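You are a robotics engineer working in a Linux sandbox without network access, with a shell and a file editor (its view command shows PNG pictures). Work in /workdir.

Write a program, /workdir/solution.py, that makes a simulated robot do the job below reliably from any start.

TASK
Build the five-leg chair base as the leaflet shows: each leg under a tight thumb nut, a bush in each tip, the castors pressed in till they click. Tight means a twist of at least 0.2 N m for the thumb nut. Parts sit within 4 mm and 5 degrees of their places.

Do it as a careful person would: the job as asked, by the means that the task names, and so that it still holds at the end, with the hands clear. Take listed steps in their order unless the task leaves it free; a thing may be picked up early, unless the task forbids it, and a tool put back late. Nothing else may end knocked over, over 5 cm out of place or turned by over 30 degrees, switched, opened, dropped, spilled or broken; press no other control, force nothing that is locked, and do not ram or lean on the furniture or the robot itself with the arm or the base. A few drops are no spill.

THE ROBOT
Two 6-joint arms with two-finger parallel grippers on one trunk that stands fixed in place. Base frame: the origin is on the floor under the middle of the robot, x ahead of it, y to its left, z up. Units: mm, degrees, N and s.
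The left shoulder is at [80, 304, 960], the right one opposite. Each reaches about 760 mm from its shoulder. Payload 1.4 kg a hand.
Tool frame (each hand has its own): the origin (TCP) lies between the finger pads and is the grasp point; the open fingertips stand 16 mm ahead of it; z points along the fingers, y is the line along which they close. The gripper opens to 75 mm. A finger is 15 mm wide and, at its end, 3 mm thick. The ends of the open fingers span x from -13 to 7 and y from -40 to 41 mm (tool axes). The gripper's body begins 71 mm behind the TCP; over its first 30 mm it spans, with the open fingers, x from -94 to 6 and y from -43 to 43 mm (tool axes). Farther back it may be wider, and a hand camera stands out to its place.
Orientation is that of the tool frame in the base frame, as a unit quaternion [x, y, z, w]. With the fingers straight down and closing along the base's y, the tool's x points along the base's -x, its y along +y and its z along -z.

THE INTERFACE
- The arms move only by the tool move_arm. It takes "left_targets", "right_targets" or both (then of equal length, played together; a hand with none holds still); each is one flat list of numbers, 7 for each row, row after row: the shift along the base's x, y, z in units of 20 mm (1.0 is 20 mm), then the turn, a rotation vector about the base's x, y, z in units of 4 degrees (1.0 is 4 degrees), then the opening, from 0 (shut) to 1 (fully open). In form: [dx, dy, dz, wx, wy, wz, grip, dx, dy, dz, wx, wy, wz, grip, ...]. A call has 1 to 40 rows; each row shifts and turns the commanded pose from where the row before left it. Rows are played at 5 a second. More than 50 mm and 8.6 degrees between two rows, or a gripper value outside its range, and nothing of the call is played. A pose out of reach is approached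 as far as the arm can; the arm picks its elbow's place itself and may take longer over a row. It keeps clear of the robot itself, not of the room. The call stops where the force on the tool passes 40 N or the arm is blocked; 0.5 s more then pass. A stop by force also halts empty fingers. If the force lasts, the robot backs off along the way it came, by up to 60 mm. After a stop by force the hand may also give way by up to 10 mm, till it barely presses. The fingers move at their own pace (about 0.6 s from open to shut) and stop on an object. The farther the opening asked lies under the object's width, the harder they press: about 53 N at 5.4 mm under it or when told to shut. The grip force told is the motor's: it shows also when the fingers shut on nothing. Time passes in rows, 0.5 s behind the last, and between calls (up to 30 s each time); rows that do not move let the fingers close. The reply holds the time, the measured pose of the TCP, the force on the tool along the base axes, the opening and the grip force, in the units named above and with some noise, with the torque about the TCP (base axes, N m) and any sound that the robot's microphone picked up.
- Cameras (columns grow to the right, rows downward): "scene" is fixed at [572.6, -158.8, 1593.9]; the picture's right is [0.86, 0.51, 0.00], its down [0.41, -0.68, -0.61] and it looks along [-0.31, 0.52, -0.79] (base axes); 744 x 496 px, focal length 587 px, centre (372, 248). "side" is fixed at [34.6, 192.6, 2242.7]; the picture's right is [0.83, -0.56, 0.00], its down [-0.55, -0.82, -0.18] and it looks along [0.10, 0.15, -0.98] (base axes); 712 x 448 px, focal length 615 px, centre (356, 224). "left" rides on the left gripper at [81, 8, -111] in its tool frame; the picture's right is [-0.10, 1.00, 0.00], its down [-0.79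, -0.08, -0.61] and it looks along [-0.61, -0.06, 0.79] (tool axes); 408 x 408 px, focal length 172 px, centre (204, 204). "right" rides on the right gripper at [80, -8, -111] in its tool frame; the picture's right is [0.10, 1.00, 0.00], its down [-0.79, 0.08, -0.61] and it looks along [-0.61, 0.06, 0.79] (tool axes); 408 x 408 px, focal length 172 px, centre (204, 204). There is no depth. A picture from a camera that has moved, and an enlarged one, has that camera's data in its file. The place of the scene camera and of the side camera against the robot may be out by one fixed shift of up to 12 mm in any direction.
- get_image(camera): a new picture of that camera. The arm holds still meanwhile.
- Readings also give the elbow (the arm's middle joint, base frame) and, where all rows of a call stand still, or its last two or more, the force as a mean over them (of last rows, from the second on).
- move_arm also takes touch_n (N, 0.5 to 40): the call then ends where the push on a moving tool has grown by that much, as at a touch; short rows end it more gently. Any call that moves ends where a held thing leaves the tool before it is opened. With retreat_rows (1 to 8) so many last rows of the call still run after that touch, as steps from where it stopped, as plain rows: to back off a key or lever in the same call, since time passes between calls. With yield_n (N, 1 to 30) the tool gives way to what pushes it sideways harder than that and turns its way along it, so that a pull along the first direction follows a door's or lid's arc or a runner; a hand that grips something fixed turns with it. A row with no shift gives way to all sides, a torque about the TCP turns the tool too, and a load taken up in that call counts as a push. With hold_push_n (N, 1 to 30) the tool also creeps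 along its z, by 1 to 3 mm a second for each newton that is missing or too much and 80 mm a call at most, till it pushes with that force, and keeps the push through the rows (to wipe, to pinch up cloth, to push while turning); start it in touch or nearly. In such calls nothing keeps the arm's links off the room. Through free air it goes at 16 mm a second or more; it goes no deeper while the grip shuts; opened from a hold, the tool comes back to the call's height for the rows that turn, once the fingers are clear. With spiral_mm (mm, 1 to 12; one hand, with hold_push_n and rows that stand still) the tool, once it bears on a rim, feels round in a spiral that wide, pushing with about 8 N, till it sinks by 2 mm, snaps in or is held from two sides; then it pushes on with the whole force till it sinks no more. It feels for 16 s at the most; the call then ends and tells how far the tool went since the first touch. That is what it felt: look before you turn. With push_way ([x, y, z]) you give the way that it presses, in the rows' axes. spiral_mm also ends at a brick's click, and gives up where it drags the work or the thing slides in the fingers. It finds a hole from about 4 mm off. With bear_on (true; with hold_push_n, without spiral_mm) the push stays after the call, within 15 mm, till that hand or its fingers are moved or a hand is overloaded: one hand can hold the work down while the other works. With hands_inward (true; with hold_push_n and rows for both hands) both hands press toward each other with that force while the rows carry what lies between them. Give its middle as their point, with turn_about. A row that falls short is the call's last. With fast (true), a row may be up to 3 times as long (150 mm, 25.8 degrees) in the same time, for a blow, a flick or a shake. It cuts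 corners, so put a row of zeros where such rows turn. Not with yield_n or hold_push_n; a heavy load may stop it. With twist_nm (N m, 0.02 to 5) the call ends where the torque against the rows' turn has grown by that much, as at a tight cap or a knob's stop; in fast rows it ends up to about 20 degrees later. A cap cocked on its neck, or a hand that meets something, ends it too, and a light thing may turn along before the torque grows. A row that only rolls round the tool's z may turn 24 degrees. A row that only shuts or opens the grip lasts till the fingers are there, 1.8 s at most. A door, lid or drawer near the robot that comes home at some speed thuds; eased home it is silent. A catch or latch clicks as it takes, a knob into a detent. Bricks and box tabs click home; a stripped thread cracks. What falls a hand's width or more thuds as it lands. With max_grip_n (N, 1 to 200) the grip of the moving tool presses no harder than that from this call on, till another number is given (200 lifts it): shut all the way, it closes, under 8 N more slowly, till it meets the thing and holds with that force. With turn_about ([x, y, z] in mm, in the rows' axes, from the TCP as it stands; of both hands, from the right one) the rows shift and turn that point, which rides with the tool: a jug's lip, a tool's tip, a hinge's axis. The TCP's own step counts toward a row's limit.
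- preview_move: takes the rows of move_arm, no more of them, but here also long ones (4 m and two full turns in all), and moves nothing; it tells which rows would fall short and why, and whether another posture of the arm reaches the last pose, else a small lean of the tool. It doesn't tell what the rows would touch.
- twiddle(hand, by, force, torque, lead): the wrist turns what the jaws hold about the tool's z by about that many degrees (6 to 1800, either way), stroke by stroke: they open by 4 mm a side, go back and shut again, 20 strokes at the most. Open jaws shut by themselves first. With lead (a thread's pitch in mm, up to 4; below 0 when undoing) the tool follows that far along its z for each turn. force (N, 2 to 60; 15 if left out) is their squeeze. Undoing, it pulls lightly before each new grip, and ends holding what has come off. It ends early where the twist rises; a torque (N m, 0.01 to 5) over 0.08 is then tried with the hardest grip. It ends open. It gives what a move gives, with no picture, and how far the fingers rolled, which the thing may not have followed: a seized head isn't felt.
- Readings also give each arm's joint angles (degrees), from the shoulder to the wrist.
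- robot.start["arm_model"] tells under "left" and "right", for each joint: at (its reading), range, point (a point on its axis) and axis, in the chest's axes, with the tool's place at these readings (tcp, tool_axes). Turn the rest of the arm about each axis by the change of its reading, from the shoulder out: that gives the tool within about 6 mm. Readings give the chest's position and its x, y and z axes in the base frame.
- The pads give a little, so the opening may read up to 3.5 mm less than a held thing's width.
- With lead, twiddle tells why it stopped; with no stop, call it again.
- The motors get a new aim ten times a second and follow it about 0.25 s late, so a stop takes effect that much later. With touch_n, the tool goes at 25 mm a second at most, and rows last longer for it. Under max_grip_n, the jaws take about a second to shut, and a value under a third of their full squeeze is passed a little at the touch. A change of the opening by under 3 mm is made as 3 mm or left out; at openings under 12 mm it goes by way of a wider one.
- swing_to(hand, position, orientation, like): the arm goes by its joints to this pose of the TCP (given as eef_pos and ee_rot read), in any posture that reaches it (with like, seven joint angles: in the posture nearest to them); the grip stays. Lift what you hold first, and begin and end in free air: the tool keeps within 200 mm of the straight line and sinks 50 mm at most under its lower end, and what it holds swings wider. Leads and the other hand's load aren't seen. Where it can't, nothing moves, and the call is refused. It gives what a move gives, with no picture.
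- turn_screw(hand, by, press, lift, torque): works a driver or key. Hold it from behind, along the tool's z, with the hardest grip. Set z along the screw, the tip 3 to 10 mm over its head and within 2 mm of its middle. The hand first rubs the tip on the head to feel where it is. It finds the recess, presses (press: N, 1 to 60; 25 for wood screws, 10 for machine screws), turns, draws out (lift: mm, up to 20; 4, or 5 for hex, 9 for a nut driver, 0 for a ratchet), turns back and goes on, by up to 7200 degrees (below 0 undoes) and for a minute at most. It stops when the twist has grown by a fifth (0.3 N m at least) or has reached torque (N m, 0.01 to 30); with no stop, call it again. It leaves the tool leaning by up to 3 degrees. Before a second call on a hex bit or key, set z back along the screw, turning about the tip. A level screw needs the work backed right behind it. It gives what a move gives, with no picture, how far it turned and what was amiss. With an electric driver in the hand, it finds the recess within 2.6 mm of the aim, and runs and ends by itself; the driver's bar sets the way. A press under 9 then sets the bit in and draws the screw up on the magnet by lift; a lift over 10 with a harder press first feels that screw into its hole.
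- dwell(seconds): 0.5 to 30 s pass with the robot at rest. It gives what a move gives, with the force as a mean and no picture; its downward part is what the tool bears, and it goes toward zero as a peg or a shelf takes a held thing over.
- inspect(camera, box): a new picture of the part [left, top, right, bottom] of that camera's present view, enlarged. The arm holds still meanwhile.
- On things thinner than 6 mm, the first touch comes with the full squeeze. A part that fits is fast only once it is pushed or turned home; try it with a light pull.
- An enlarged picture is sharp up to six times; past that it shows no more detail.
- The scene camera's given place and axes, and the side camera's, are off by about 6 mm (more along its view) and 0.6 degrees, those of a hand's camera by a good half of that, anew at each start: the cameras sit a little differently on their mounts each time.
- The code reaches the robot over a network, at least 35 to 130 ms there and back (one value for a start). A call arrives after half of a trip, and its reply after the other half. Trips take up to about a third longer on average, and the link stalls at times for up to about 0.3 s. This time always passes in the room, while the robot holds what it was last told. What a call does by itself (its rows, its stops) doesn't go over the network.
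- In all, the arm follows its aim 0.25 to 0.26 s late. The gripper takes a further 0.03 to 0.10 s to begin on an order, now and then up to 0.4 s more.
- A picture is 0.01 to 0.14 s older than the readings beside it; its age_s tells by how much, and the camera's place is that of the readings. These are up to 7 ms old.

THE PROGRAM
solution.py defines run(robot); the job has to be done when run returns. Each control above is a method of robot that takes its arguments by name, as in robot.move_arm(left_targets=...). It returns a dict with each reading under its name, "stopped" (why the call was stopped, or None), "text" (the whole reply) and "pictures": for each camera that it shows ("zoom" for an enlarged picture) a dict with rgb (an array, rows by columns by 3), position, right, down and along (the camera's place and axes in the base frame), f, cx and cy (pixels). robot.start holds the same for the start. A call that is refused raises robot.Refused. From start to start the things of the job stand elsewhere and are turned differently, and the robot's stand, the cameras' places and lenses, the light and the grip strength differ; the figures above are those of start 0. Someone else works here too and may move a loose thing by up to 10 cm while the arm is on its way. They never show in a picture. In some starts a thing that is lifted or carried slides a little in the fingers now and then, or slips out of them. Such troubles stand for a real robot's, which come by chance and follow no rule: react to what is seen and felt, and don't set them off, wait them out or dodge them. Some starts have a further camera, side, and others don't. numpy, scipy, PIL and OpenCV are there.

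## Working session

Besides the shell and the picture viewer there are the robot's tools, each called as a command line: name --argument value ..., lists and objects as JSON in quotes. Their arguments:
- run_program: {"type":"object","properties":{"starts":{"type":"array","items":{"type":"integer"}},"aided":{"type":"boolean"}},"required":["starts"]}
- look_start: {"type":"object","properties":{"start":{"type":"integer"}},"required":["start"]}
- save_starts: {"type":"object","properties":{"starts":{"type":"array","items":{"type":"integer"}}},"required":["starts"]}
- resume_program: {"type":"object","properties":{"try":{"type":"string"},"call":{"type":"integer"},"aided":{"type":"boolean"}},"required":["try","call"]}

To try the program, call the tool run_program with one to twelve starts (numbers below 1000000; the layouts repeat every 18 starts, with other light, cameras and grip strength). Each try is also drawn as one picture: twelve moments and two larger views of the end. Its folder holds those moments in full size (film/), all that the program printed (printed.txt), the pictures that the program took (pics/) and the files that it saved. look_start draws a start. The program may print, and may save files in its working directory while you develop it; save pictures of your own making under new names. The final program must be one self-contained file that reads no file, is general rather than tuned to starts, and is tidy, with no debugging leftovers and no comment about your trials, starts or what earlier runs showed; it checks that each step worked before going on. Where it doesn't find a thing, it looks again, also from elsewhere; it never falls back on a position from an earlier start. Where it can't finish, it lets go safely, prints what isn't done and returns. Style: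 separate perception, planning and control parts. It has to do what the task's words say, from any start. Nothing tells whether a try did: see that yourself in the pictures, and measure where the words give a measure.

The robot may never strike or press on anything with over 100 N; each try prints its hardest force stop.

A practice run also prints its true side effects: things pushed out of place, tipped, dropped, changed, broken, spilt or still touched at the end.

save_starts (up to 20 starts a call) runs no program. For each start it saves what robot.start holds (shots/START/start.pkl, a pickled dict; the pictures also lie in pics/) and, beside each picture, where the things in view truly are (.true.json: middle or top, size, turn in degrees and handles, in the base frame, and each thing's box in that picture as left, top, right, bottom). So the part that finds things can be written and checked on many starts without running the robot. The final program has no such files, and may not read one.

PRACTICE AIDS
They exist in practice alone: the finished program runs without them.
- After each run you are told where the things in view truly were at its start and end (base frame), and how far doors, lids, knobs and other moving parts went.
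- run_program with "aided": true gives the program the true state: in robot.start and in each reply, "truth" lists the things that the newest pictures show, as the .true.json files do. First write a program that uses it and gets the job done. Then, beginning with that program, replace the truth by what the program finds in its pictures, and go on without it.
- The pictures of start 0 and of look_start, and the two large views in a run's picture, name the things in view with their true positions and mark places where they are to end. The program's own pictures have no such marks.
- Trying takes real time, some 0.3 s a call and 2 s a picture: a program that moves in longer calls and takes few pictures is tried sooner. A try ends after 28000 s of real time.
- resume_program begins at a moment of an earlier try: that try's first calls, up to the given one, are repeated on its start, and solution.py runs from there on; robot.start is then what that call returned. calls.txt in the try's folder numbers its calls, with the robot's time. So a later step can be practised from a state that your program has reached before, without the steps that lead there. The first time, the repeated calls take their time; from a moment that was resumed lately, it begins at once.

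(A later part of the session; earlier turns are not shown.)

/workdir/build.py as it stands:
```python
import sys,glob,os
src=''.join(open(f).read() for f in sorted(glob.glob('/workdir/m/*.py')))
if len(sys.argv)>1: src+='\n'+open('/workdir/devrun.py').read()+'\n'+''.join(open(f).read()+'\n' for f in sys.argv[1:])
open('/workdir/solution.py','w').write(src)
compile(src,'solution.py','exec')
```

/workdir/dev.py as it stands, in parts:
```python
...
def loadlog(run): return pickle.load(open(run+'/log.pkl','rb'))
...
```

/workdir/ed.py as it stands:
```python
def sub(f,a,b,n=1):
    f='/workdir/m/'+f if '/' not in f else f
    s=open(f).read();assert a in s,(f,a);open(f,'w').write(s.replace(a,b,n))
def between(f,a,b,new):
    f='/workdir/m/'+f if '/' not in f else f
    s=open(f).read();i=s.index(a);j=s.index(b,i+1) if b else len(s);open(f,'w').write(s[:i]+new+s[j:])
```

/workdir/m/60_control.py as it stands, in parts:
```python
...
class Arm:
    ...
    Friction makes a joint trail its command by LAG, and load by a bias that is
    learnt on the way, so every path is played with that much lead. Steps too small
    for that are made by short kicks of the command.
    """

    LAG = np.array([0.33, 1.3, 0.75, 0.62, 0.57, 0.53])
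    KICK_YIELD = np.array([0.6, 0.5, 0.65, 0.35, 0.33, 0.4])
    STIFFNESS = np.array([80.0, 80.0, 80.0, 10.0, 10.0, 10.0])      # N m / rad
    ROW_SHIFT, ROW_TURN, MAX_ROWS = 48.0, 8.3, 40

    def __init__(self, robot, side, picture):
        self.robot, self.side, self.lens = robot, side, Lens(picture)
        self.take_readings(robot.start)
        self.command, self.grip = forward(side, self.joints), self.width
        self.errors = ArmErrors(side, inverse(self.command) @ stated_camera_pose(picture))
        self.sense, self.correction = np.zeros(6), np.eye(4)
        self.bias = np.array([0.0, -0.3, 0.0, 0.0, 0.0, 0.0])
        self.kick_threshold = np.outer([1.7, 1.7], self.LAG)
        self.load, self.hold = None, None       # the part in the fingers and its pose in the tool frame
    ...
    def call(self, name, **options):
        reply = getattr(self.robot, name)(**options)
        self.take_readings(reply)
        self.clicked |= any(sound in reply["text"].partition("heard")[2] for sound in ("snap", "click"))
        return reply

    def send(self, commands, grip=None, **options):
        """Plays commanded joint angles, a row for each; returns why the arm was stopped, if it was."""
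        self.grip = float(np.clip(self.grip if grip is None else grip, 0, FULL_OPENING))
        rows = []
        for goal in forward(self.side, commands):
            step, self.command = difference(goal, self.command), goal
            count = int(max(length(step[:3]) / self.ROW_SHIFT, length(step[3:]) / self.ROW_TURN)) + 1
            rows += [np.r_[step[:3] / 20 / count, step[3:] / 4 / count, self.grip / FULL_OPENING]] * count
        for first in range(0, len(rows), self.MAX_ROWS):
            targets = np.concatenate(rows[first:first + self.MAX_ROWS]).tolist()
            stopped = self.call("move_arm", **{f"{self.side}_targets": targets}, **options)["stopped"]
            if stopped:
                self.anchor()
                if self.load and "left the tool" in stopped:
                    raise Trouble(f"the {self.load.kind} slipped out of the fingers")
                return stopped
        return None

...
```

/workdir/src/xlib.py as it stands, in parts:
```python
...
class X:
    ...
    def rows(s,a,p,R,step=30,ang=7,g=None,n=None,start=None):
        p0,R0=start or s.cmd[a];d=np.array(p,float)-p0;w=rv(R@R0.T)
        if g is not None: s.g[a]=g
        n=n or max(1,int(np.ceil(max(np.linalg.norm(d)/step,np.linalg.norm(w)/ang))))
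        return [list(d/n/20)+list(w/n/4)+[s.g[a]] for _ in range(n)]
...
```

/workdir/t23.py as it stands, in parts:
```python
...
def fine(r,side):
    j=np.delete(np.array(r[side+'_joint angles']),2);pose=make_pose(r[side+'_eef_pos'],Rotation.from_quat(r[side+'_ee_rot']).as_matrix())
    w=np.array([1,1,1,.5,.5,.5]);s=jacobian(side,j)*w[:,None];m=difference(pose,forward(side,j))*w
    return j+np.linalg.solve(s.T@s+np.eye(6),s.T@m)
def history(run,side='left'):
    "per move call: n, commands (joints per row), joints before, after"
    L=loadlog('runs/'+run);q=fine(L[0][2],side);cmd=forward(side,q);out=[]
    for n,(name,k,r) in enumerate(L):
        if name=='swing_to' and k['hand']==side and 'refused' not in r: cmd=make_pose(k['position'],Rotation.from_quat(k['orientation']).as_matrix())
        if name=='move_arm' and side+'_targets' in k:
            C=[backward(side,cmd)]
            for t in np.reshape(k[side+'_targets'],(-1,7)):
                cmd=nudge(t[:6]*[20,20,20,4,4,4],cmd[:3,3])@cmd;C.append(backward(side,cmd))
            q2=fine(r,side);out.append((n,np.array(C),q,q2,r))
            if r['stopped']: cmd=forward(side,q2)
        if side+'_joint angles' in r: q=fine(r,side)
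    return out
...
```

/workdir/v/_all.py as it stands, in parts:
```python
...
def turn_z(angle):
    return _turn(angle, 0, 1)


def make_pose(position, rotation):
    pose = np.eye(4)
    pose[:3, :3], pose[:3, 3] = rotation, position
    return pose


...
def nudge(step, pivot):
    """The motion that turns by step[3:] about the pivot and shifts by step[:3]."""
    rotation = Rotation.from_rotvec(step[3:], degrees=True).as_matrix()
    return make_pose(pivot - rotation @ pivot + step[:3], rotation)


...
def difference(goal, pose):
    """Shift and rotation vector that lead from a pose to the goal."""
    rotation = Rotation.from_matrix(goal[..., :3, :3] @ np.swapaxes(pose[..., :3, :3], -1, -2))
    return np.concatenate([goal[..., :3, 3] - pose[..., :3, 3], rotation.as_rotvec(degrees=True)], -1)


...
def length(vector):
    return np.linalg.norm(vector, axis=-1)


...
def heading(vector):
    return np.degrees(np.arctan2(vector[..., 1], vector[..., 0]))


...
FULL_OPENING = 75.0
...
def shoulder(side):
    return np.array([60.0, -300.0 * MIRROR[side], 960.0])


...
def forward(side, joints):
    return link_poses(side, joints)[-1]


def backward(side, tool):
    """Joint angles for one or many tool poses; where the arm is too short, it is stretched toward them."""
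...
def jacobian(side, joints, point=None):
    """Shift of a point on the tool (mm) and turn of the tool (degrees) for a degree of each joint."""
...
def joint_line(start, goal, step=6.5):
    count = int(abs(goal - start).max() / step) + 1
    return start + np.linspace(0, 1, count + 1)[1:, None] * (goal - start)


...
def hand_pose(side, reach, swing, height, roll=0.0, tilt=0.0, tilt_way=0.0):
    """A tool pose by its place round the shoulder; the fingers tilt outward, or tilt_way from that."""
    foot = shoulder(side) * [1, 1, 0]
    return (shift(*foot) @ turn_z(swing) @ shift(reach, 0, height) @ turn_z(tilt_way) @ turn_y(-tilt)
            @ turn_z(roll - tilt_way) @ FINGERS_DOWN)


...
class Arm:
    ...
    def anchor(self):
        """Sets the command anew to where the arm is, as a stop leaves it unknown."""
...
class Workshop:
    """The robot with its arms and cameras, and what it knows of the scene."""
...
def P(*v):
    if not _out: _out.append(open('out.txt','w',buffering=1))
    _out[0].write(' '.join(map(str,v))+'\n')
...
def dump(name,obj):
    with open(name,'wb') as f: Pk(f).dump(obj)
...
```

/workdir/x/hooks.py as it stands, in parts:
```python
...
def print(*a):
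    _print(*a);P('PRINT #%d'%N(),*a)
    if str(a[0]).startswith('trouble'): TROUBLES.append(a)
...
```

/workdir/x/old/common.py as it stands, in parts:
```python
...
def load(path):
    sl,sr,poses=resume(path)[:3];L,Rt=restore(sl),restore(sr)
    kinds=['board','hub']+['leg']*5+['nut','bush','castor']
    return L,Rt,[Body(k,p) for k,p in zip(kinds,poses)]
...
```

run_program --starts '[52]' --aided true

```text
start 52: the program ran to its end; ended at 290 s after 89 calls; force stops 0; side effects: none; picture: runs/036_start52/film.png
truly, at the start (base frame, mm): base hub middle [540.0, 150.0, 779.0], turned -90.0 degrees; base leg middle [395.0, 494.0, 760.0], turned -90.0 degrees; castor bush middle [375.0, -160.0, 760.0], turned -90.0 degrees; base leg middle [468.0, 473.0, 760.0], turned 95.0 degrees; castor bush middle [429.0, -142.0, 760.0], turned 43.0 degrees; base leg middle [523.0, 494.0, 760.0], turned -90.0 degrees; castor bush middle [530.0, -186.0, 760.0], turned 94.0 degrees; base leg middle [587.0, 494.0, 760.0], turned -90.0 degrees; castor bush middle [694.0, -83.0, 760.0], turned 91.0 degrees; base leg middle [651.0, 494.0, 760.0], turned -90.0 degrees; castor bush middle [653.0, -129.0, 760.0], turned 178.0 degrees; thumb nut middle [375.0, -100.0, 757.0], turned -90.0 degrees; braked castor middle [499.0, -370.0, 762.0], turned -131.0 degrees; thumb nut middle [437.0, -80.0, 757.0], turned 22.0 degrees; braked castor middle [466.0, -230.0, 788.0], turned 0.0 degrees; thumb nut middle [517.0, -95.0, 757.0], turned -58.0 degrees
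truly, at the end (base frame, mm): base hub middle [540.0, 150.0, 779.0], turned -90.0 degrees; base leg middle [395.0, 494.0, 760.0], turned -90.0 degrees; castor bush middle [375.0, -160.0, 760.0], turned -90.0 degrees; base leg middle [468.0, 473.0, 760.0], turned 95.0 degrees; castor bush middle [429.0, -142.0, 760.0], turned 43.0 degrees; base leg middle [523.0, 494.0, 760.0], turned -90.0 degrees; castor bush middle [530.0, -186.0, 760.0], turned 94.0 degrees; base leg middle [587.0, 494.0, 760.0], turned -90.0 degrees; castor bush middle [694.0, -83.0, 760.0], turned 91.0 degrees; base leg middle [651.0, 494.0, 760.0], turned -90.0 degrees; castor bush middle [653.0, -129.0, 760.0], turned 178.0 degrees; thumb nut middle [375.0, -100.0, 757.0], turned -90.0 degrees; braked castor middle [499.0, -370.0, 762.0], turned -131.0 degrees; thumb nut middle [437.0, -80.0, 757.0], turned 22.0 degrees; braked castor middle [466.0, -230.0, 788.0], turned 0.0 degrees; thumb nut middle [517.0, -95.0, 757.0], turned -58.0 degrees
```

```bash
cd /workdir && cat runs/036_start52/out.txt
```

```text
approach [-0.46 -1.72 -0.19 -0.83 -0.81 -0.91] [491.2, 186.4, 913.1] [ 1.00  0.00  3.00]
dwell [-0.42 -1.71 -0.17 -0.82 -0.60 -0.78] [491.1, 186.7, 912.9] [-1.00  2.00  4.00]
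dwell [-0.41 -1.71 -0.11 -0.85 -0.59 -0.70] [491.0, 186.6, 912.7] [-2.00  1.00  2.00]
dwell [-0.40 -1.69 -0.07 -0.83 -0.60 -0.70] [490.7, 186.6, 912.4] [-1.00  0.00  3.00]
dwell [-0.39 -1.68 -0.05 -0.81 -0.60 -0.69] [490.5, 186.5, 912.2] [-0.00  1.00  2.00]
zero [-0.39 -1.65 -0.08 -0.79 -0.61 -0.69] [490.5, 186.5, 912.1] [-0.00  1.00  2.00]
zero [-0.38 -1.64 -0.06 -0.78 -0.60 -0.71] [490.4, 186.5, 912.0] [-1.00  0.00  2.00]
zero [-0.37 -1.63 -0.05 -0.78 -0.61 -0.71] [490.3, 186.4, 911.9] [-0.00  1.00  2.00]
zero [-0.38 -1.65 -0.05 -0.77 -0.60 -0.71] [490.3, 186.5, 912.0] [-1.00  1.00  3.00]
zero [-0.38 -1.67  0.01 -0.80 -0.60 -0.71] [490.2, 186.5, 911.9] [-1.00  0.00  2.00]
zero [-0.37 -1.66  0.02 -0.79 -0.61 -0.71] [490.1, 186.5, 911.8] [-2.00  1.00  2.00]
zero [-0.36 -1.65  0.02 -0.80 -0.61 -0.71] [490.1, 186.4, 911.7] [-2.00  1.00  2.00]
zero [-0.36 -1.64  0.03 -0.79 -0.61 -0.71] [490.0, 186.4, 911.6] [-2.00  1.00  1.00]
zero20 [-0.29 -1.54  0.08 -0.74 -0.58 -0.70] [489.4, 186.1, 910.7] [-2.00  0.00  2.00]
zero20 [-0.28 -1.52  0.17 -0.76 -0.59 -0.69] [489.1, 186.0, 910.2] [-1.00  2.00  2.00]
zero20 [-0.29 -1.47  0.17 -0.78 -0.59 -0.70] [489.2, 186.1, 909.8] [-2.00  1.00  1.00]
approach [-0.26 -1.03 -0.90 -0.64 -0.53 -0.58] [492.3, 185.1, 910.9] [-0.00  1.00  3.00]
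dwell [-0.26 -1.06 -0.63 -0.64 -0.52 -0.58] [491.3, 185.4, 910.0] [ 1.00  0.00  3.00]
dwell [-0.25 -1.04 -0.61 -0.64 -0.52 -0.58] [491.2, 185.4, 909.8] [ 1.00  0.00  2.00]
dwell [-0.24 -1.03 -0.61 -0.63 -0.52 -0.58] [491.1, 185.3, 909.7] [ 1.00 -0.00  3.00]
dwell [-0.22 -1.02 -0.58 -0.61 -0.50 -0.58] [490.9, 185.3, 909.5] [ 1.00  1.00  2.00]
zero [-0.23 -0.99 -0.57 -0.62 -0.49 -0.50] [490.9, 185.3, 909.3] [ 1.00  0.00  2.00]
zero [-0.23 -0.99 -0.56 -0.61 -0.49 -0.50] [490.8, 185.3, 909.2] [ 1.00  0.00  2.00]
zero [-0.22 -1.01 -0.50 -0.64 -0.50 -0.50] [490.7, 185.3, 909.1] [ 1.00 -0.00  2.00]
zero [-0.22 -1.00 -0.50 -0.64 -0.50 -0.50] [490.7, 185.3, 909.0] [ 0.00  0.00  2.00]
zero [-0.22 -0.99 -0.48 -0.64 -0.50 -0.50] [490.6, 185.3, 908.9] [ 0.00  1.00  2.00]
zero [-0.22 -0.98 -0.48 -0.64 -0.50 -0.50] [490.6, 185.3, 908.8] [ 0.00  1.00  2.00]
zero [-0.23 -1.00 -0.46 -0.61 -0.50 -0.50] [490.4, 185.4, 908.9] [-0.00  0.00  2.00]
zero [-0.21 -0.99 -0.45 -0.60 -0.50 -0.50] [490.3, 185.3, 908.8] [ 0.00  1.00  2.00]
zero20 [-0.19 -0.95 -0.38 -0.59 -0.51 -0.49] [489.9, 185.2, 908.2] [-0.00  0.00  3.00]
zero20 [-0.18 -0.91 -0.34 -0.57 -0.50 -0.49] [489.6, 185.2, 907.8] [-0.00  0.00  2.00]
zero20 [-0.18 -0.90 -0.26 -0.61 -0.49 -0.49] [489.5, 185.3, 907.4] [-1.00 -0.00  2.00]
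tiny 0.004 [-3.14 -2.33  1.85 -1.58 -0.57  0.50] [491.6, 207.3, 909.1] [-2.00  1.00  2.00]
tiny -0.004 [-0.53 -0.82 -1.00 -0.43 -0.79 -0.70] [492.0, 186.7, 909.8] [-2.00  2.00  3.00]
tiny 0.0004 [-0.30 -1.23 -0.50 -0.74 -0.52 -0.59] [491.4, 185.7, 910.7] [-2.00  1.00  2.00]
tiny -0.0004 [-0.49 -1.39 -0.07 -1.03 -0.71 -0.69] [491.4, 186.8, 910.1] [-2.00  2.00  3.00]
roll [-0.42 -1.35  0.47 -0.85 -0.47  1.00] [488.2, 186.4, 907.7] [ 2.00 -0.00  3.00]
roll [-0.29 -0.80  0.40 -0.25 -0.31  0.91] [485.4, 186.7, 904.2] [-3.00  1.00  0.00]
roll [-0.28 -0.75  0.31 -0.20 -0.31  0.91] [485.5, 186.6, 904.2] [-7.00  2.00 -1.00]
roll [-0.30 -0.75  0.31 -0.21 -0.30  0.90] [485.6, 186.7, 904.2] [-5.00  1.00 -1.00]
roll [-0.29 -0.81  0.44 -0.29 -0.31  1.01] [485.4, 186.6, 904.1] [ 2.00 -1.00  1.00]
roll [-0.26 -0.72  0.33 -0.22 -0.31  1.10] [485.4, 186.3, 903.9] [-5.00  2.00  0.00]
roll [-0.26 -0.72  0.33 -0.21 -0.32  0.91] [485.4, 186.4, 903.9] [-1.00  0.00  1.00]
roll [-0.25 -0.70  0.33 -0.23 -0.32  0.92] [485.4, 186.3, 903.7] [-2.00  0.00  1.00]
swing 0.9 [-0.25 -1.29 -0.14 -0.59 -0.67 -0.71] [489.3, 185.5, 909.8] [-3.00  2.00  1.00]
swing 0.9 [-0.18 -1.05 -0.50 -0.62 -0.61 -0.59] [490.5, 184.7, 909.4] [ 2.00 -0.00  3.00]
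swing 0.9 [-0.10 -1.27 -0.45 -0.45 -0.60 -0.60] [489.6, 184.4, 910.9] [-3.00  2.00  1.00]
swing 0.9 [-0.19 -0.94 -0.81 -0.44 -0.51 -0.49] [490.9, 184.9, 909.9] [ 1.00  1.00  3.00]
swing 0.9 [-0.24 -1.25 -0.47 -0.79 -0.71 -0.69] [491.3, 184.8, 910.7] [ 1.00  0.00  3.00]
swing 0.9 [-0.21 -0.95 -0.58 -0.39 -0.50 -0.60] [489.9, 185.5, 909.1] [ 2.00 -0.00  3.00]
swing 0.9 [-0.20 -1.09 -0.47 -0.73 -0.68 -0.70] [490.9, 184.7, 909.6] [ 3.00 -0.00  3.00]
swing 0.9 [-0.14 -1.02 -0.69 -0.54 -0.49 -0.69] [490.9, 184.7, 910.0] [ 2.00  1.00  2.00]
END t289 cpu1
```

```bash
cd /workdir && python - <<'E'
from ed import *
sub('m/60_control.py','''        for goal in forward(self.side, commands):
            step, self.command = difference(goal, self.command), goal
            count = int(max(length(step[:3]) / self.ROW_SHIFT, length(step[3:]) / self.ROW_TURN)) + 1
            rows += [np.r_[step[:3] / 20 / count, step[3:] / 4 / count, self.grip / FULL_OPENING]] * count
''','''        for goal in forward(self.side, commands):
            step = difference(goal, self.command)
            for left in range(int(max(length(step[:3]) / self.ROW_SHIFT, length(step[3:]) / self.ROW_TURN)) + 1, 0, -1):
                step = np.round(difference(goal, self.command) / left / self.RESOLUTION) * self.RESOLUTION
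                self.command = nudge(step, self.command[:3, 3]) @ self.command
                rows.append(np.r_[step[:3] / 20, step[3:] / 4, self.grip / FULL_OPENING])
''')
sub('m/60_control.py','''    ROW_SHIFT, ROW_TURN, MAX_ROWS = 48.0, 8.3, 40
''','''    ROW_SHIFT, ROW_TURN, MAX_ROWS = 48.0, 8.3, 40
    RESOLUTION = np.repeat([0.1, 0.01], 3)                          # of a row
''')
E
cat > x/j3.py <<'E'
def main(R):
    W=Workshop(R);arm=W.arms['left']
    np.set_printoptions(precision=2,suppress=True,linewidth=250,sign=' ',floatmode='fixed')
    q0=backward('left',hand_pose('left',440,-15,900,tilt=3))
    def pr(tag): P(tag,arm.joints-q0,R.last['left_eef_pos'],arm.force.round())
    arm.send(np.array(list(joint_line(arm.joints,q0))+[q0]*2))
    d=np.array([.5,1,1,1,1,1.])
    def app(): arm.send(np.array([q0-4*d]*2+[q0-4*d*(1-k/8) for k in range(1,9)]+[q0]*3))
    for ax,v in ((1,.005),(5,.0025),(6,.05)):
        app();pr('approach')
        for k in range(10):
            row=np.r_[np.zeros(6),1.];row[ax]+=v*(-1)**k if ax<6 else -v*(k%2)
            arm.call('move_arm',left_targets=row.tolist());pr('tiny%d'%ax)
    for k in range(6): app();pr('approach')
    for step,rot in ((.0073,.0036),(.0027,.0014),(.05,.0114),(.0023,.0011)):
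        for way in (1,-1):
            for k in range(5): arm.call('move_arm',left_targets=[0,0,way*step*(step<.04),0,0,way*rot,1]*40)
            app();pr('drift %g mm %g deg'%(step*way*4000*(step<.04),rot*way*800))
E
python build.py x/j3.py
```

```text
(no output)
```

run_program --starts '[52]' --aided true

```text
start 52: the program ran to its end; ended at 434 s after 88 calls; force stops 0; side effects: none; picture: runs/037_start52/film.png
truly, at the start (base frame, mm): base hub middle [540.0, 150.0, 779.0], turned -90.0 degrees; base leg middle [395.0, 494.0, 760.0], turned -90.0 degrees; castor bush middle [375.0, -160.0, 760.0], turned -90.0 degrees; base leg middle [468.0, 473.0, 760.0], turned 95.0 degrees; castor bush middle [429.0, -142.0, 760.0], turned 43.0 degrees; base leg middle [523.0, 494.0, 760.0], turned -90.0 degrees; castor bush middle [530.0, -186.0, 760.0], turned 94.0 degrees; base leg middle [587.0, 494.0, 760.0], turned -90.0 degrees; castor bush middle [694.0, -83.0, 760.0], turned 91.0 degrees; base leg middle [651.0, 494.0, 760.0], turned -90.0 degrees; castor bush middle [653.0, -129.0, 760.0], turned 178.0 degrees; thumb nut middle [375.0, -100.0, 757.0], turned -90.0 degrees; braked castor middle [499.0, -370.0, 762.0], turned -131.0 degrees; thumb nut middle [437.0, -80.0, 757.0], turned 22.0 degrees; braked castor middle [466.0, -230.0, 788.0], turned 0.0 degrees; thumb nut middle [517.0, -95.0, 757.0], turned -58.0 degrees
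truly, at the end (base frame, mm): base hub middle [540.0, 150.0, 779.0], turned -90.0 degrees; base leg middle [395.0, 494.0, 760.0], turned -90.0 degrees; castor bush middle [375.0, -160.0, 760.0], turned -90.0 degrees; base leg middle [468.0, 473.0, 760.0], turned 95.0 degrees; castor bush middle [429.0, -142.0, 760.0], turned 43.0 degrees; base leg middle [523.0, 494.0, 760.0], turned -90.0 degrees; castor bush middle [530.0, -186.0, 760.0], turned 94.0 degrees; base leg middle [587.0, 494.0, 760.0], turned -90.0 degrees; castor bush middle [694.0, -83.0, 760.0], turned 91.0 degrees; base leg middle [651.0, 494.0, 760.0], turned -90.0 degrees; castor bush middle [653.0, -129.0, 760.0], turned 178.0 degrees; thumb nut middle [375.0, -100.0, 757.0], turned -90.0 degrees; braked castor middle [499.0, -370.0, 762.0], turned -131.0 degrees; thumb nut middle [437.0, -80.0, 757.0], turned 22.0 degrees; braked castor middle [466.0, -230.0, 788.0], turned 0.0 degrees; thumb nut middle [517.0, -95.0, 757.0], turned -58.0 degrees
```

```bash
cd /workdir && cat runs/037_start52/out.txt
```

```text
approach [-0.43 -1.53 -0.49 -0.52 -0.67 -0.60] [490.9, 186.5, 913.0] [ 1.00  1.00  3.00]
tiny1 [-0.41 -1.51 -0.48 -0.53 -0.60 -0.57] [490.9, 186.5, 912.8] [ 1.00  0.00  4.00]
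tiny1 [-0.36 -1.50 -0.45 -0.49 -0.62 -0.48] [490.5, 186.1, 912.6] [ 1.00  0.00  2.00]
tiny1 [-0.36 -1.46 -0.47 -0.48 -0.62 -0.48] [490.5, 186.1, 912.4] [ 0.00  1.00  3.00]
tiny1 [-0.36 -1.45 -0.46 -0.47 -0.62 -0.48] [490.4, 186.1, 912.3] [ 1.00  1.00  4.00]
tiny1 [-0.34 -1.47 -0.41 -0.50 -0.60 -0.48] [490.3, 186.0, 912.2] [-0.00  2.00  2.00]
tiny1 [-0.33 -1.46 -0.39 -0.49 -0.60 -0.48] [490.2, 186.0, 912.1] [-1.00  0.00  2.00]
tiny1 [-0.32 -1.49 -0.10 -0.50 -0.60 -0.52] [489.1, 186.2, 911.1] [ 1.00  1.00  3.00]
tiny1 [-0.32 -1.46 -0.09 -0.51 -0.60 -0.52] [489.1, 186.2, 910.9] [ 1.00  0.00  4.00]
tiny1 [-0.32 -1.45 -0.08 -0.50 -0.60 -0.52] [489.0, 186.2, 910.8] [ 2.00 -0.00  3.00]
tiny1 [-0.31 -1.39 -0.17 -0.44 -0.60 -0.52] [489.0, 186.1, 910.7] [-3.00  3.00  0.00]
approach [-0.33 -1.32 -0.25 -0.98 -0.59 -0.81] [491.6, 185.9, 910.3] [ 3.00 -0.00  3.00]
tiny5 [-0.33 -1.32 -0.23 -0.97 -0.59 -0.81] [491.5, 185.9, 910.2] [ 1.00  1.00  2.00]
tiny5 [-0.33 -1.31 -0.21 -0.97 -0.59 -0.81] [491.4, 185.9, 910.1] [ 2.00  1.00  4.00]
tiny5 [-0.32 -1.30 -0.21 -0.95 -0.59 -0.81] [491.3, 185.9, 910.0] [ 1.00  0.00  2.00]
tiny5 [-0.31 -1.28 -0.19 -0.95 -0.60 -0.80] [491.2, 185.8, 909.8] [ 1.00 -0.00  3.00]
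tiny5 [-0.31 -1.22 -0.20 -0.84 -0.60 -0.73] [490.7, 185.9, 909.4] [-1.00  1.00  2.00]
tiny5 [-0.28 -1.21 -0.19 -0.83 -0.52 -0.72] [490.6, 185.9, 909.3] [-2.00  2.00  1.00]
tiny5 [-0.28 -1.20 -0.18 -0.84 -0.52 -0.72] [490.6, 185.9, 909.2] [-3.00  1.00  2.00]
tiny5 [-0.27 -1.19 -0.18 -0.83 -0.52 -0.69] [490.5, 185.8, 909.1] [ 1.00  1.00  2.00]
tiny5 [-0.25 -1.23  0.30 -0.84 -0.53 -0.68] [488.7, 186.1, 907.5] [-0.00  1.00  2.00]
tiny5 [-0.26 -1.24  0.34 -0.78 -0.53 -0.58] [488.3, 186.2, 907.4] [-1.00  0.00  1.00]
approach [-0.18 -1.28 -0.83 -0.60 -0.51 -0.39] [491.9, 184.5, 912.5] [ 1.00  0.00  3.00]
tiny6 [-0.18 -1.26 -0.85 -0.57 -0.52 -0.39] [491.8, 184.5, 912.4] [-1.00  1.00  3.00]
tiny6 [-0.15 -1.15 -0.92 -0.24 -0.38 -0.39] [490.7, 185.0, 912.0] [-3.00  1.00  2.00]
tiny6 [-0.14 -0.63 -1.01  0.06 -0.41 -0.28] [489.3, 185.1, 908.6] [-5.00  2.00  1.00]
tiny6 [-0.15 -0.73 -0.43  0.04 -0.38 -0.31] [487.3, 185.8, 907.1] [ 3.00 -0.00  3.00]
tiny6 [-0.15 -0.64 -0.56  0.12 -0.38 -0.31] [487.4, 185.8, 907.0] [-7.00  2.00 -0.00]
tiny6 [-0.15 -0.63 -0.58  0.20 -0.39 -0.30] [487.1, 185.8, 907.0] [-9.00  2.00 -1.00]
tiny6 [-0.11 -0.71 -0.44  0.11 -0.30 -0.29] [487.0, 185.8, 907.0] [ 1.00  0.00  2.00]
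tiny6 [-0.11 -0.70 -0.44  0.11 -0.30 -0.29] [487.0, 185.8, 906.9] [-1.00  1.00  2.00]
tiny6 [-0.11 -0.62 -0.59  0.28 -0.30 -0.29] [486.8, 185.8, 907.0] [-10.00   3.00  -1.00]
tiny6 [-0.10 -0.73 -0.40  0.17 -0.30 -0.29] [486.6, 185.8, 907.0] [ 4.00 -0.00  3.00]
approach [-0.21 -1.35 -0.44 -0.92 -0.69 -0.50] [491.7, 184.3, 911.3] [ 1.00  2.00  2.00]
approach [-0.38 -1.39 -0.48 -0.74 -0.50 -0.69] [491.7, 186.4, 911.8] [ 1.00  1.00  3.00]
approach [-0.38 -1.07 -1.17 -0.34 -0.42 -0.71] [492.5, 186.5, 912.4] [ 0.00  0.00  3.00]
approach [-0.18 -1.54 -0.32 -0.85 -0.39 -0.49] [491.3, 185.1, 912.3] [ 2.00  0.00  3.00]
approach [-0.41 -1.63 -0.39 -0.91 -0.61 -0.70] [492.2, 186.2, 913.2] [ 1.00  1.00  3.00]
approach [-0.26 -1.34 -0.30 -0.83 -0.51 -0.69] [491.1, 185.6, 910.7] [-1.00  1.00  2.00]
drift 29.2 mm 2.88 deg [-0.46 -0.56 -6.33  4.40 -0.31  1.21] [491.2, 186.3, 931.0] [ 0.00  0.00  3.00]
drift -29.2 mm -2.88 deg [-0.27 -1.12 -0.97 -0.50 -0.40 -0.69] [492.2, 185.7, 911.9] [ 2.00  1.00  2.00]
drift 10.8 mm 1.12 deg [-0.42 -0.40 -6.17  5.08 -0.39  1.29] [487.6, 186.6, 929.4] [-8.00  2.00 -1.00]
drift -10.8 mm -1.12 deg [-0.41 -1.52 -0.36 -0.80 -0.59 -0.80] [491.6, 186.5, 912.3] [-1.00  0.00  2.00]
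drift 0 mm 9.12 deg [-1.31 -1.92  0.34 -0.99 -0.19  8.38] [490.8, 187.9, 912.4] [-1.00  1.00  3.00]
drift -0 mm -9.12 deg [-0.31 -1.75  0.16 -0.85 -0.49 -0.60] [489.8, 186.3, 911.9] [-3.00  1.00  2.00]
drift 9.2 mm 0.88 deg [-0.23 -1.93  0.54 -1.29 -0.40 -0.51] [490.2, 185.8, 911.5] [-2.00  1.00  2.00]
drift -9.2 mm -0.88 deg [-0.43 -1.28 -0.29 -0.96 -0.49 -0.70] [491.9, 186.8, 910.2] [ 2.00  0.00  2.00]
END t434 cpu1
```

```bash
cd /workdir && cat > t28.py <<'E'
from t23 import *
np.set_printoptions(precision=1,suppress=True,linewidth=250,sign=' ',floatmode='fixed')
res=np.repeat([.1,.01],3)
for s in (36,37,39,40,42,49,51,52):
    L=loadlog('runs/034_start%d'%s);side='left';a=b=forward(side,fine(L[0][2],side));out=[]
    for n,(name,k,r) in enumerate(L):
        if name=='swing_to' and k['hand']==side and 'refused' not in r: a=b=make_pose(k['position'],Rotation.from_quat(k['orientation']).as_matrix())
        if name=='move_arm' and side+'_targets' in k:
            for t in np.reshape(k[side+'_targets'],(-1,7)):
                d=t[:6]*[20,20,20,4,4,4];a=nudge(d,a[:3,3])@a;b=nudge(np.round(d/res)*res,b[:3,3])@b
        if n%200==0 and n: out.append('%d:%s'%(n,difference(b,a)[:3]))
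    print(s,*out)
    L0=L[0][2];print('   start',fine(L0,'left').round(2),L0['left_eef_pos'])
E
python t28.py
```

```text
36 200:[-0.3  0.4  0.5] 400:[ 1.2 -2.4  3.6] 600:[ 0.5 -0.9  0.5]
   start [-15.3  11.6  93.2  74.9  90.5 -16.1] [330.5, 388.1, 973.5]
37 200:[ 0.2 -0.4  0.7] 400:[-0.9 -2.3  0.3] 600:[-1.1 -2.2  0.2] 800:[ 0.1 -0.3 -0.2] 1000:[-0.1  0.0 -0.1]
   start [ 42.5  13.6  83.3  82.7  90.3  42.0] [263.0, 75.3, 1006.0]
39 200:[ 1.2  0.0 -0.3] 400:[ 2.7  1.2 -1.1] 600:[ 4.2  2.0  0.0] 800:[ 0.0 -0.0  0.0]
   start [ 41.7  12.3  84.5  83.1  90.5  41.3] [261.0, 83.9, 1007.8]
40 200:[-0.2  0.2  0.2] 400:[ 0.3 -1.1 -0.3]
   start [ 42.6  13.3  90.8  75.3  89.5  42.1] [262.0, 72.0, 975.2]
42 200:[-0.9  2.4  0.6] 400:[-1.6  4.1  1.9] 600:[-0.2  2.3  4.8] 800:[-0.1 -0.0 -0.1] 1000:[ 0.2 -0.3  0.8] 1200:[-0.1  0.1  0.1]
   start [ 40.5   9.4  86.5  83.8  89.4  39.9] [253.9, 94.9, 1014.8]
49 200:[-0.2 -0.5  0.1] 400:[ 0.1  1.4  1.7] 600:[-0.5  2.7  1.1] 800:[-1.0  0.2  0.7]
   start [-28.1   6.4  99.9  74.2  90.2 -27.6] [280.0, 441.1, 971.5]
51 200:[-0.1 -0.7  1.5] 400:[ 0.6  0.9  2.0] 600:[-1.1  0.7  1.9] 800:[-1.2  1.4  2.4]
   start [ 43.4  15.1  88.7  76.6  90.6  42.7] [263.9, 68.5, 974.5]
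52 200:[-0.3  0.8 -0.4] 400:[-0.8  0.9 -0.7] 600:[ 0.4 -0.4  0.2] 800:[ 0.5 -0.3  0.9] 1000:[-0.1  0.2  0.4] 1200:[-0.4 -1.9 -0.4] 1400:[-0.5 -2.9  0.1]
   start [ 42.6  13.5  86.1  80.0  89.4  42.0] [261.3, 72.3, 994.8]
```

```bash
cd /workdir && cat > x/j4.py <<'E'
def main(R):
    W=Workshop(R);arm=W.arms['left'];arm.anchor();out=[];LAG=arm.LAG
    bias=np.array([0,-.2,-.3,.1,0,0])
    for reach,swing,z,tilt in ((270,-10,900,0),(400,-25,890,5),(470,-15,885,3),(560,-20,900,30)):
        q0=backward('left',hand_pose('left',reach,swing,z,tilt=tilt))
        arm.send(np.array(list(joint_line(arm.joints,q0))+[q0]*2),25)
        J=jacobian('left',q0)
        def way(a,b,c,f):
            d=np.array([a,b,c,0,0,f]);d[3:5]=-np.linalg.solve(J[:2,3:5],J[:2]@d);return d
        def rec(tag): out.append((reach,tag,arm.joints.copy(),q0,forward('left',arm.joints)[:3,3]))
        for tag,d,n in (('a2',way(.6,1.5,1.5,1.2),2),('a4',way(.6,1.5,1.5,1.2),4),('a8',way(.6,1.5,1.5,1.2),8),('b4',way(1.2,2.5,2.5,1.2),4)):
            s=np.sign(d)
            for k in range(7):
                far=q0+bias-d
                arm.send(np.array([far-s*LAG]*2+[far+s*LAG+d*i/n for i in range(0,n+1)]+[q0+bias+s*LAG]*2));rec(tag)
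        for k in range(7):
            arm.send(np.array([far-s*LAG]*2+[far+s*LAG+d*i/4 for i in range(0,5)]+[q0+bias+s*LAG]*2));rec('pre')
            arm.send(np.array([arm.joints+bias]*3));rec('ease')
            e=np.eye(6)[1];q=arm.joints+bias
            arm.send(np.array([q+e*x for x in (1,1.8,2.3,2.3,2.3)]));rec('dip')
            q=arm.joints+bias
            arm.send(np.array([q-e*x for x in (1,1.8,2.3,2.3,2.3)]));rec('up')
        q=arm.joints+bias;m=np.array([0,0,0,1,1,0.])
        for tag,path in (('w',(-2.5,-2.5,-.7,.2,.6,.6,.6)),('wslow',(-1,-1.8,-1.8,-.5,-.1,.3,.6,.6,.6))):
            for k in range(7): arm.send(np.array([q+m*x for x in path]));rec(tag)
    pickle.dump(out,open('j4.pkl','wb'))
E
python build.py x/j4.py
cat > t29.py <<'E'
from dev import *
np.set_printoptions(precision=2,suppress=True,linewidth=250,sign=' ',floatmode='fixed')
D=[pickle.load(open(f,'rb')) for f in sorted(glob.glob('runs/%s_*/j4.pkl'%sys.argv[1]))]
for reach in (270,400,470,560):
    for tag in dict.fromkeys(o[1] for o in D[0]):
        X=[];Q=[];M=[];MX=[]
        for out in D:
            I=[i for i,o in enumerate(out) if o[0]==reach and o[1]==tag];q0=out[I[0]][3];Rm=turn_z(heading(forward('left',q0)[:3,3]-shoulder('left')))[:3,:3]
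            rel=tag in('ease','dip','up')
            x=np.array([(out[i][4]-(out[i-1][4] if rel else forward('left',q0)[:3,3]))@Rm for i in I]);q=np.array([out[i][2]-(out[i-1][2] if rel else q0) for i in I])
            X.append(x-x.mean(0));Q.append(q-q.mean(0));M.append(q.mean(0));MX.append(x.mean(0))
        print(reach,'%-5s'%tag,'sd',np.concatenate(X).std(0)*1.08,'mean',np.mean(MX,0),'+-',np.std(MX,0),'sdq',np.concatenate(Q).std(0),'mq',np.mean(M,0))
E
```

```text
(no output)
```

run_program --starts '[52,42,49]' --aided true

```text
start 52: the program ran to its end; ended at 627 s after 285 calls; force stops 0; side effects: none; picture: runs/038_start52/film.png
truly, at the start (base frame, mm): base hub middle [540.0, 150.0, 779.0], turned -90.0 degrees; base leg middle [395.0, 494.0, 760.0], turned -90.0 degrees; castor bush middle [375.0, -160.0, 760.0], turned -90.0 degrees; base leg middle [468.0, 473.0, 760.0], turned 95.0 degrees; castor bush middle [429.0, -142.0, 760.0], turned 43.0 degrees; base leg middle [523.0, 494.0, 760.0], turned -90.0 degrees; castor bush middle [530.0, -186.0, 760.0], turned 94.0 degrees; base leg middle [587.0, 494.0, 760.0], turned -90.0 degrees; castor bush middle [694.0, -83.0, 760.0], turned 91.0 degrees; base leg middle [651.0, 494.0, 760.0], turned -90.0 degrees; castor bush middle [653.0, -129.0, 760.0], turned 178.0 degrees; thumb nut middle [375.0, -100.0, 757.0], turned -90.0 degrees; braked castor middle [499.0, -370.0, 762.0], turned -131.0 degrees; thumb nut middle [437.0, -80.0, 757.0], turned 22.0 degrees; braked castor middle [466.0, -230.0, 788.0], turned 0.0 degrees; thumb nut middle [517.0, -95.0, 757.0], turned -58.0 degrees
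truly, at the end (base frame, mm): base hub middle [540.0, 150.0, 779.0], turned -90.0 degrees; base leg middle [395.0, 494.0, 760.0], turned -90.0 degrees; castor bush middle [375.0, -160.0, 760.0], turned -90.0 degrees; base leg middle [468.0, 473.0, 760.0], turned 95.0 degrees; castor bush middle [429.0, -142.0, 760.0], turned 43.0 degrees; base leg middle [523.0, 494.0, 760.0], turned -90.0 degrees; castor bush middle [530.0, -186.0, 760.0], turned 94.0 degrees; base leg middle [587.0, 494.0, 760.0], turned -90.0 degrees; castor bush middle [694.0, -83.0, 760.0], turned 91.0 degrees; base leg middle [651.0, 494.0, 760.0], turned -90.0 degrees; castor bush middle [653.0, -129.0, 760.0], turned 178.0 degrees; thumb nut middle [375.0, -100.0, 757.0], turned -90.0 degrees; braked castor middle [499.0, -370.0, 762.0], turned -131.0 degrees; thumb nut middle [437.0, -80.0, 757.0], turned 22.0 degrees; braked castor middle [466.0, -230.0, 788.0], turned 0.0 degrees; thumb nut middle [517.0, -95.0, 757.0], turned -58.0 degrees

start 42: the program ran to its end; ended at 626 s after 285 calls; force stops 0; side effects: none; picture: runs/038_start42/film.png
truly, at the start (base frame, mm): base hub middle [490.0, 250.0, 779.0], turned -90.0 degrees; base leg middle [345.0, 594.0, 760.0], turned -90.0 degrees; castor bush middle [325.0, -60.0, 760.0], turned -90.0 degrees; base leg middle [409.0, 594.0, 760.0], turned -90.0 degrees; castor bush middle [660.0, -149.0, 760.0], turned 172.0 degrees; base leg middle [473.0, 594.0, 760.0], turned -90.0 degrees; castor bush middle [429.0, -74.0, 760.0], turned 45.0 degrees; base leg middle [537.0, 594.0, 760.0], turned -90.0 degrees; castor bush middle [553.0, -60.0, 760.0], turned -90.0 degrees; base leg middle [601.0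, 594.0, 760.0], turned -90.0 degrees; castor bush middle [511.0, -72.0, 760.0], turned -23.0 degrees; thumb nut middle [325.0, 0.0, 757.0], turned -90.0 degrees; braked castor middle [296.0, -175.0, 773.0], turned 5.0 degrees; thumb nut middle [411.0, 16.0, 757.0], turned -17.0 degrees; braked castor middle [416.0, -130.0, 788.0], turned 0.0 degrees; thumb nut middle [462.0, 4.0, 757.0], turned 40.0 degrees
truly, at the end (base frame, mm): base hub middle [490.0, 250.0, 779.0], turned -90.0 degrees; base leg middle [345.0, 594.0, 760.0], turned -90.0 degrees; castor bush middle [325.0, -60.0, 760.0], turned -90.0 degrees; base leg middle [409.0, 594.0, 760.0], turned -90.0 degrees; castor bush middle [660.0, -149.0, 760.0], turned 172.0 degrees; base leg middle [473.0, 594.0, 760.0], turned -90.0 degrees; castor bush middle [429.0, -74.0, 760.0], turned 45.0 degrees; base leg middle [537.0, 594.0, 760.0], turned -90.0 degrees; castor bush middle [553.0, -60.0, 760.0], turned -90.0 degrees; base leg middle [601.0, 594.0, 760.0], turned -90.0 degrees; castor bush middle [511.0, -72.0, 760.0], turned -23.0 degrees; thumb nut middle [325.0, 0.0, 757.0], turned -90.0 degrees; braked castor middle [296.0, -175.0, 773.0], turned 5.0 degrees; thumb nut middle [411.0, 16.0, 757.0], turned -17.0 degrees; braked castor middle [416.0, -130.0, 788.0], turned 0.0 degrees; thumb nut middle [462.0, 4.0, 757.0], turned 40.0 degrees

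start 49: the program ran to its end; ended at 621 s after 285 calls; force stops 0; side effects: none; picture: runs/038_start49/film.png
truly, at the start (base frame, mm): base hub middle [490.0, 200.0, 779.0], turned -90.0 degrees; base leg middle [345.0, 544.0, 760.0], turned -90.0 degrees; castor bush middle [325.0, -110.0, 760.0], turned -90.0 degrees; base leg middle [409.0, 544.0, 760.0], turned -90.0 degrees; castor bush middle [434.0, -86.0, 760.0], turned 12.0 degrees; base leg middle [473.0, 544.0, 760.0], turned -90.0 degrees; castor bush middle [477.0, -110.0, 760.0], turned -90.0 degrees; base leg middle [537.0, 544.0, 760.0], turned -90.0 degrees; castor bush middle [714.0, -100.0, 750.0], turned 102.0 degrees; base leg middle [601.0, 544.0, 760.0], turned -90.0 degrees; castor bush middle [656.0, -73.0, 760.0], turned -178.0 degrees; thumb nut middle [305.0, -58.0, 757.0], turned 47.0 degrees; braked castor middle [327.0, -318.0, 762.0], turned -102.0 degrees; thumb nut middle [384.0, -39.0, 757.0], turned -130.0 degrees; braked castor middle [403.0, -158.0, 783.0], turned -106.0 degrees; thumb nut middle [505.0, -31.0, 757.0], turned 71.0 degrees
truly, at the end (base frame, mm): base hub middle [490.0, 200.0, 779.0], turned -90.0 degrees; base leg middle [345.0, 544.0, 760.0], turned -90.0 degrees; castor bush middle [325.0, -110.0, 760.0], turned -90.0 degrees; base leg middle [409.0, 544.0, 760.0], turned -90.0 degrees; castor bush middle [434.0, -86.0, 760.0], turned 12.0 degrees; base leg middle [473.0, 544.0, 760.0], turned -90.0 degrees; castor bush middle [477.0, -110.0, 760.0], turned -90.0 degrees; base leg middle [537.0, 544.0, 760.0], turned -90.0 degrees; castor bush middle [714.0, -100.0, 750.0], turned 102.0 degrees; base leg middle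 [601.0, 544.0, 760.0], turned -90.0 degrees; castor bush middle [656.0, -73.0, 760.0], turned -178.0 degrees; thumb nut middle [305.0, -58.0, 757.0], turned 47.0 degrees; braked castor middle [327.0, -318.0, 762.0], turned -102.0 degrees; thumb nut middle [384.0, -39.0, 757.0], turned -130.0 degrees; braked castor middle [403.0, -158.0, 783.0], turned -106.0 degrees; thumb nut middle [505.0, -31.0, 757.0], turned 71.0 degrees
```

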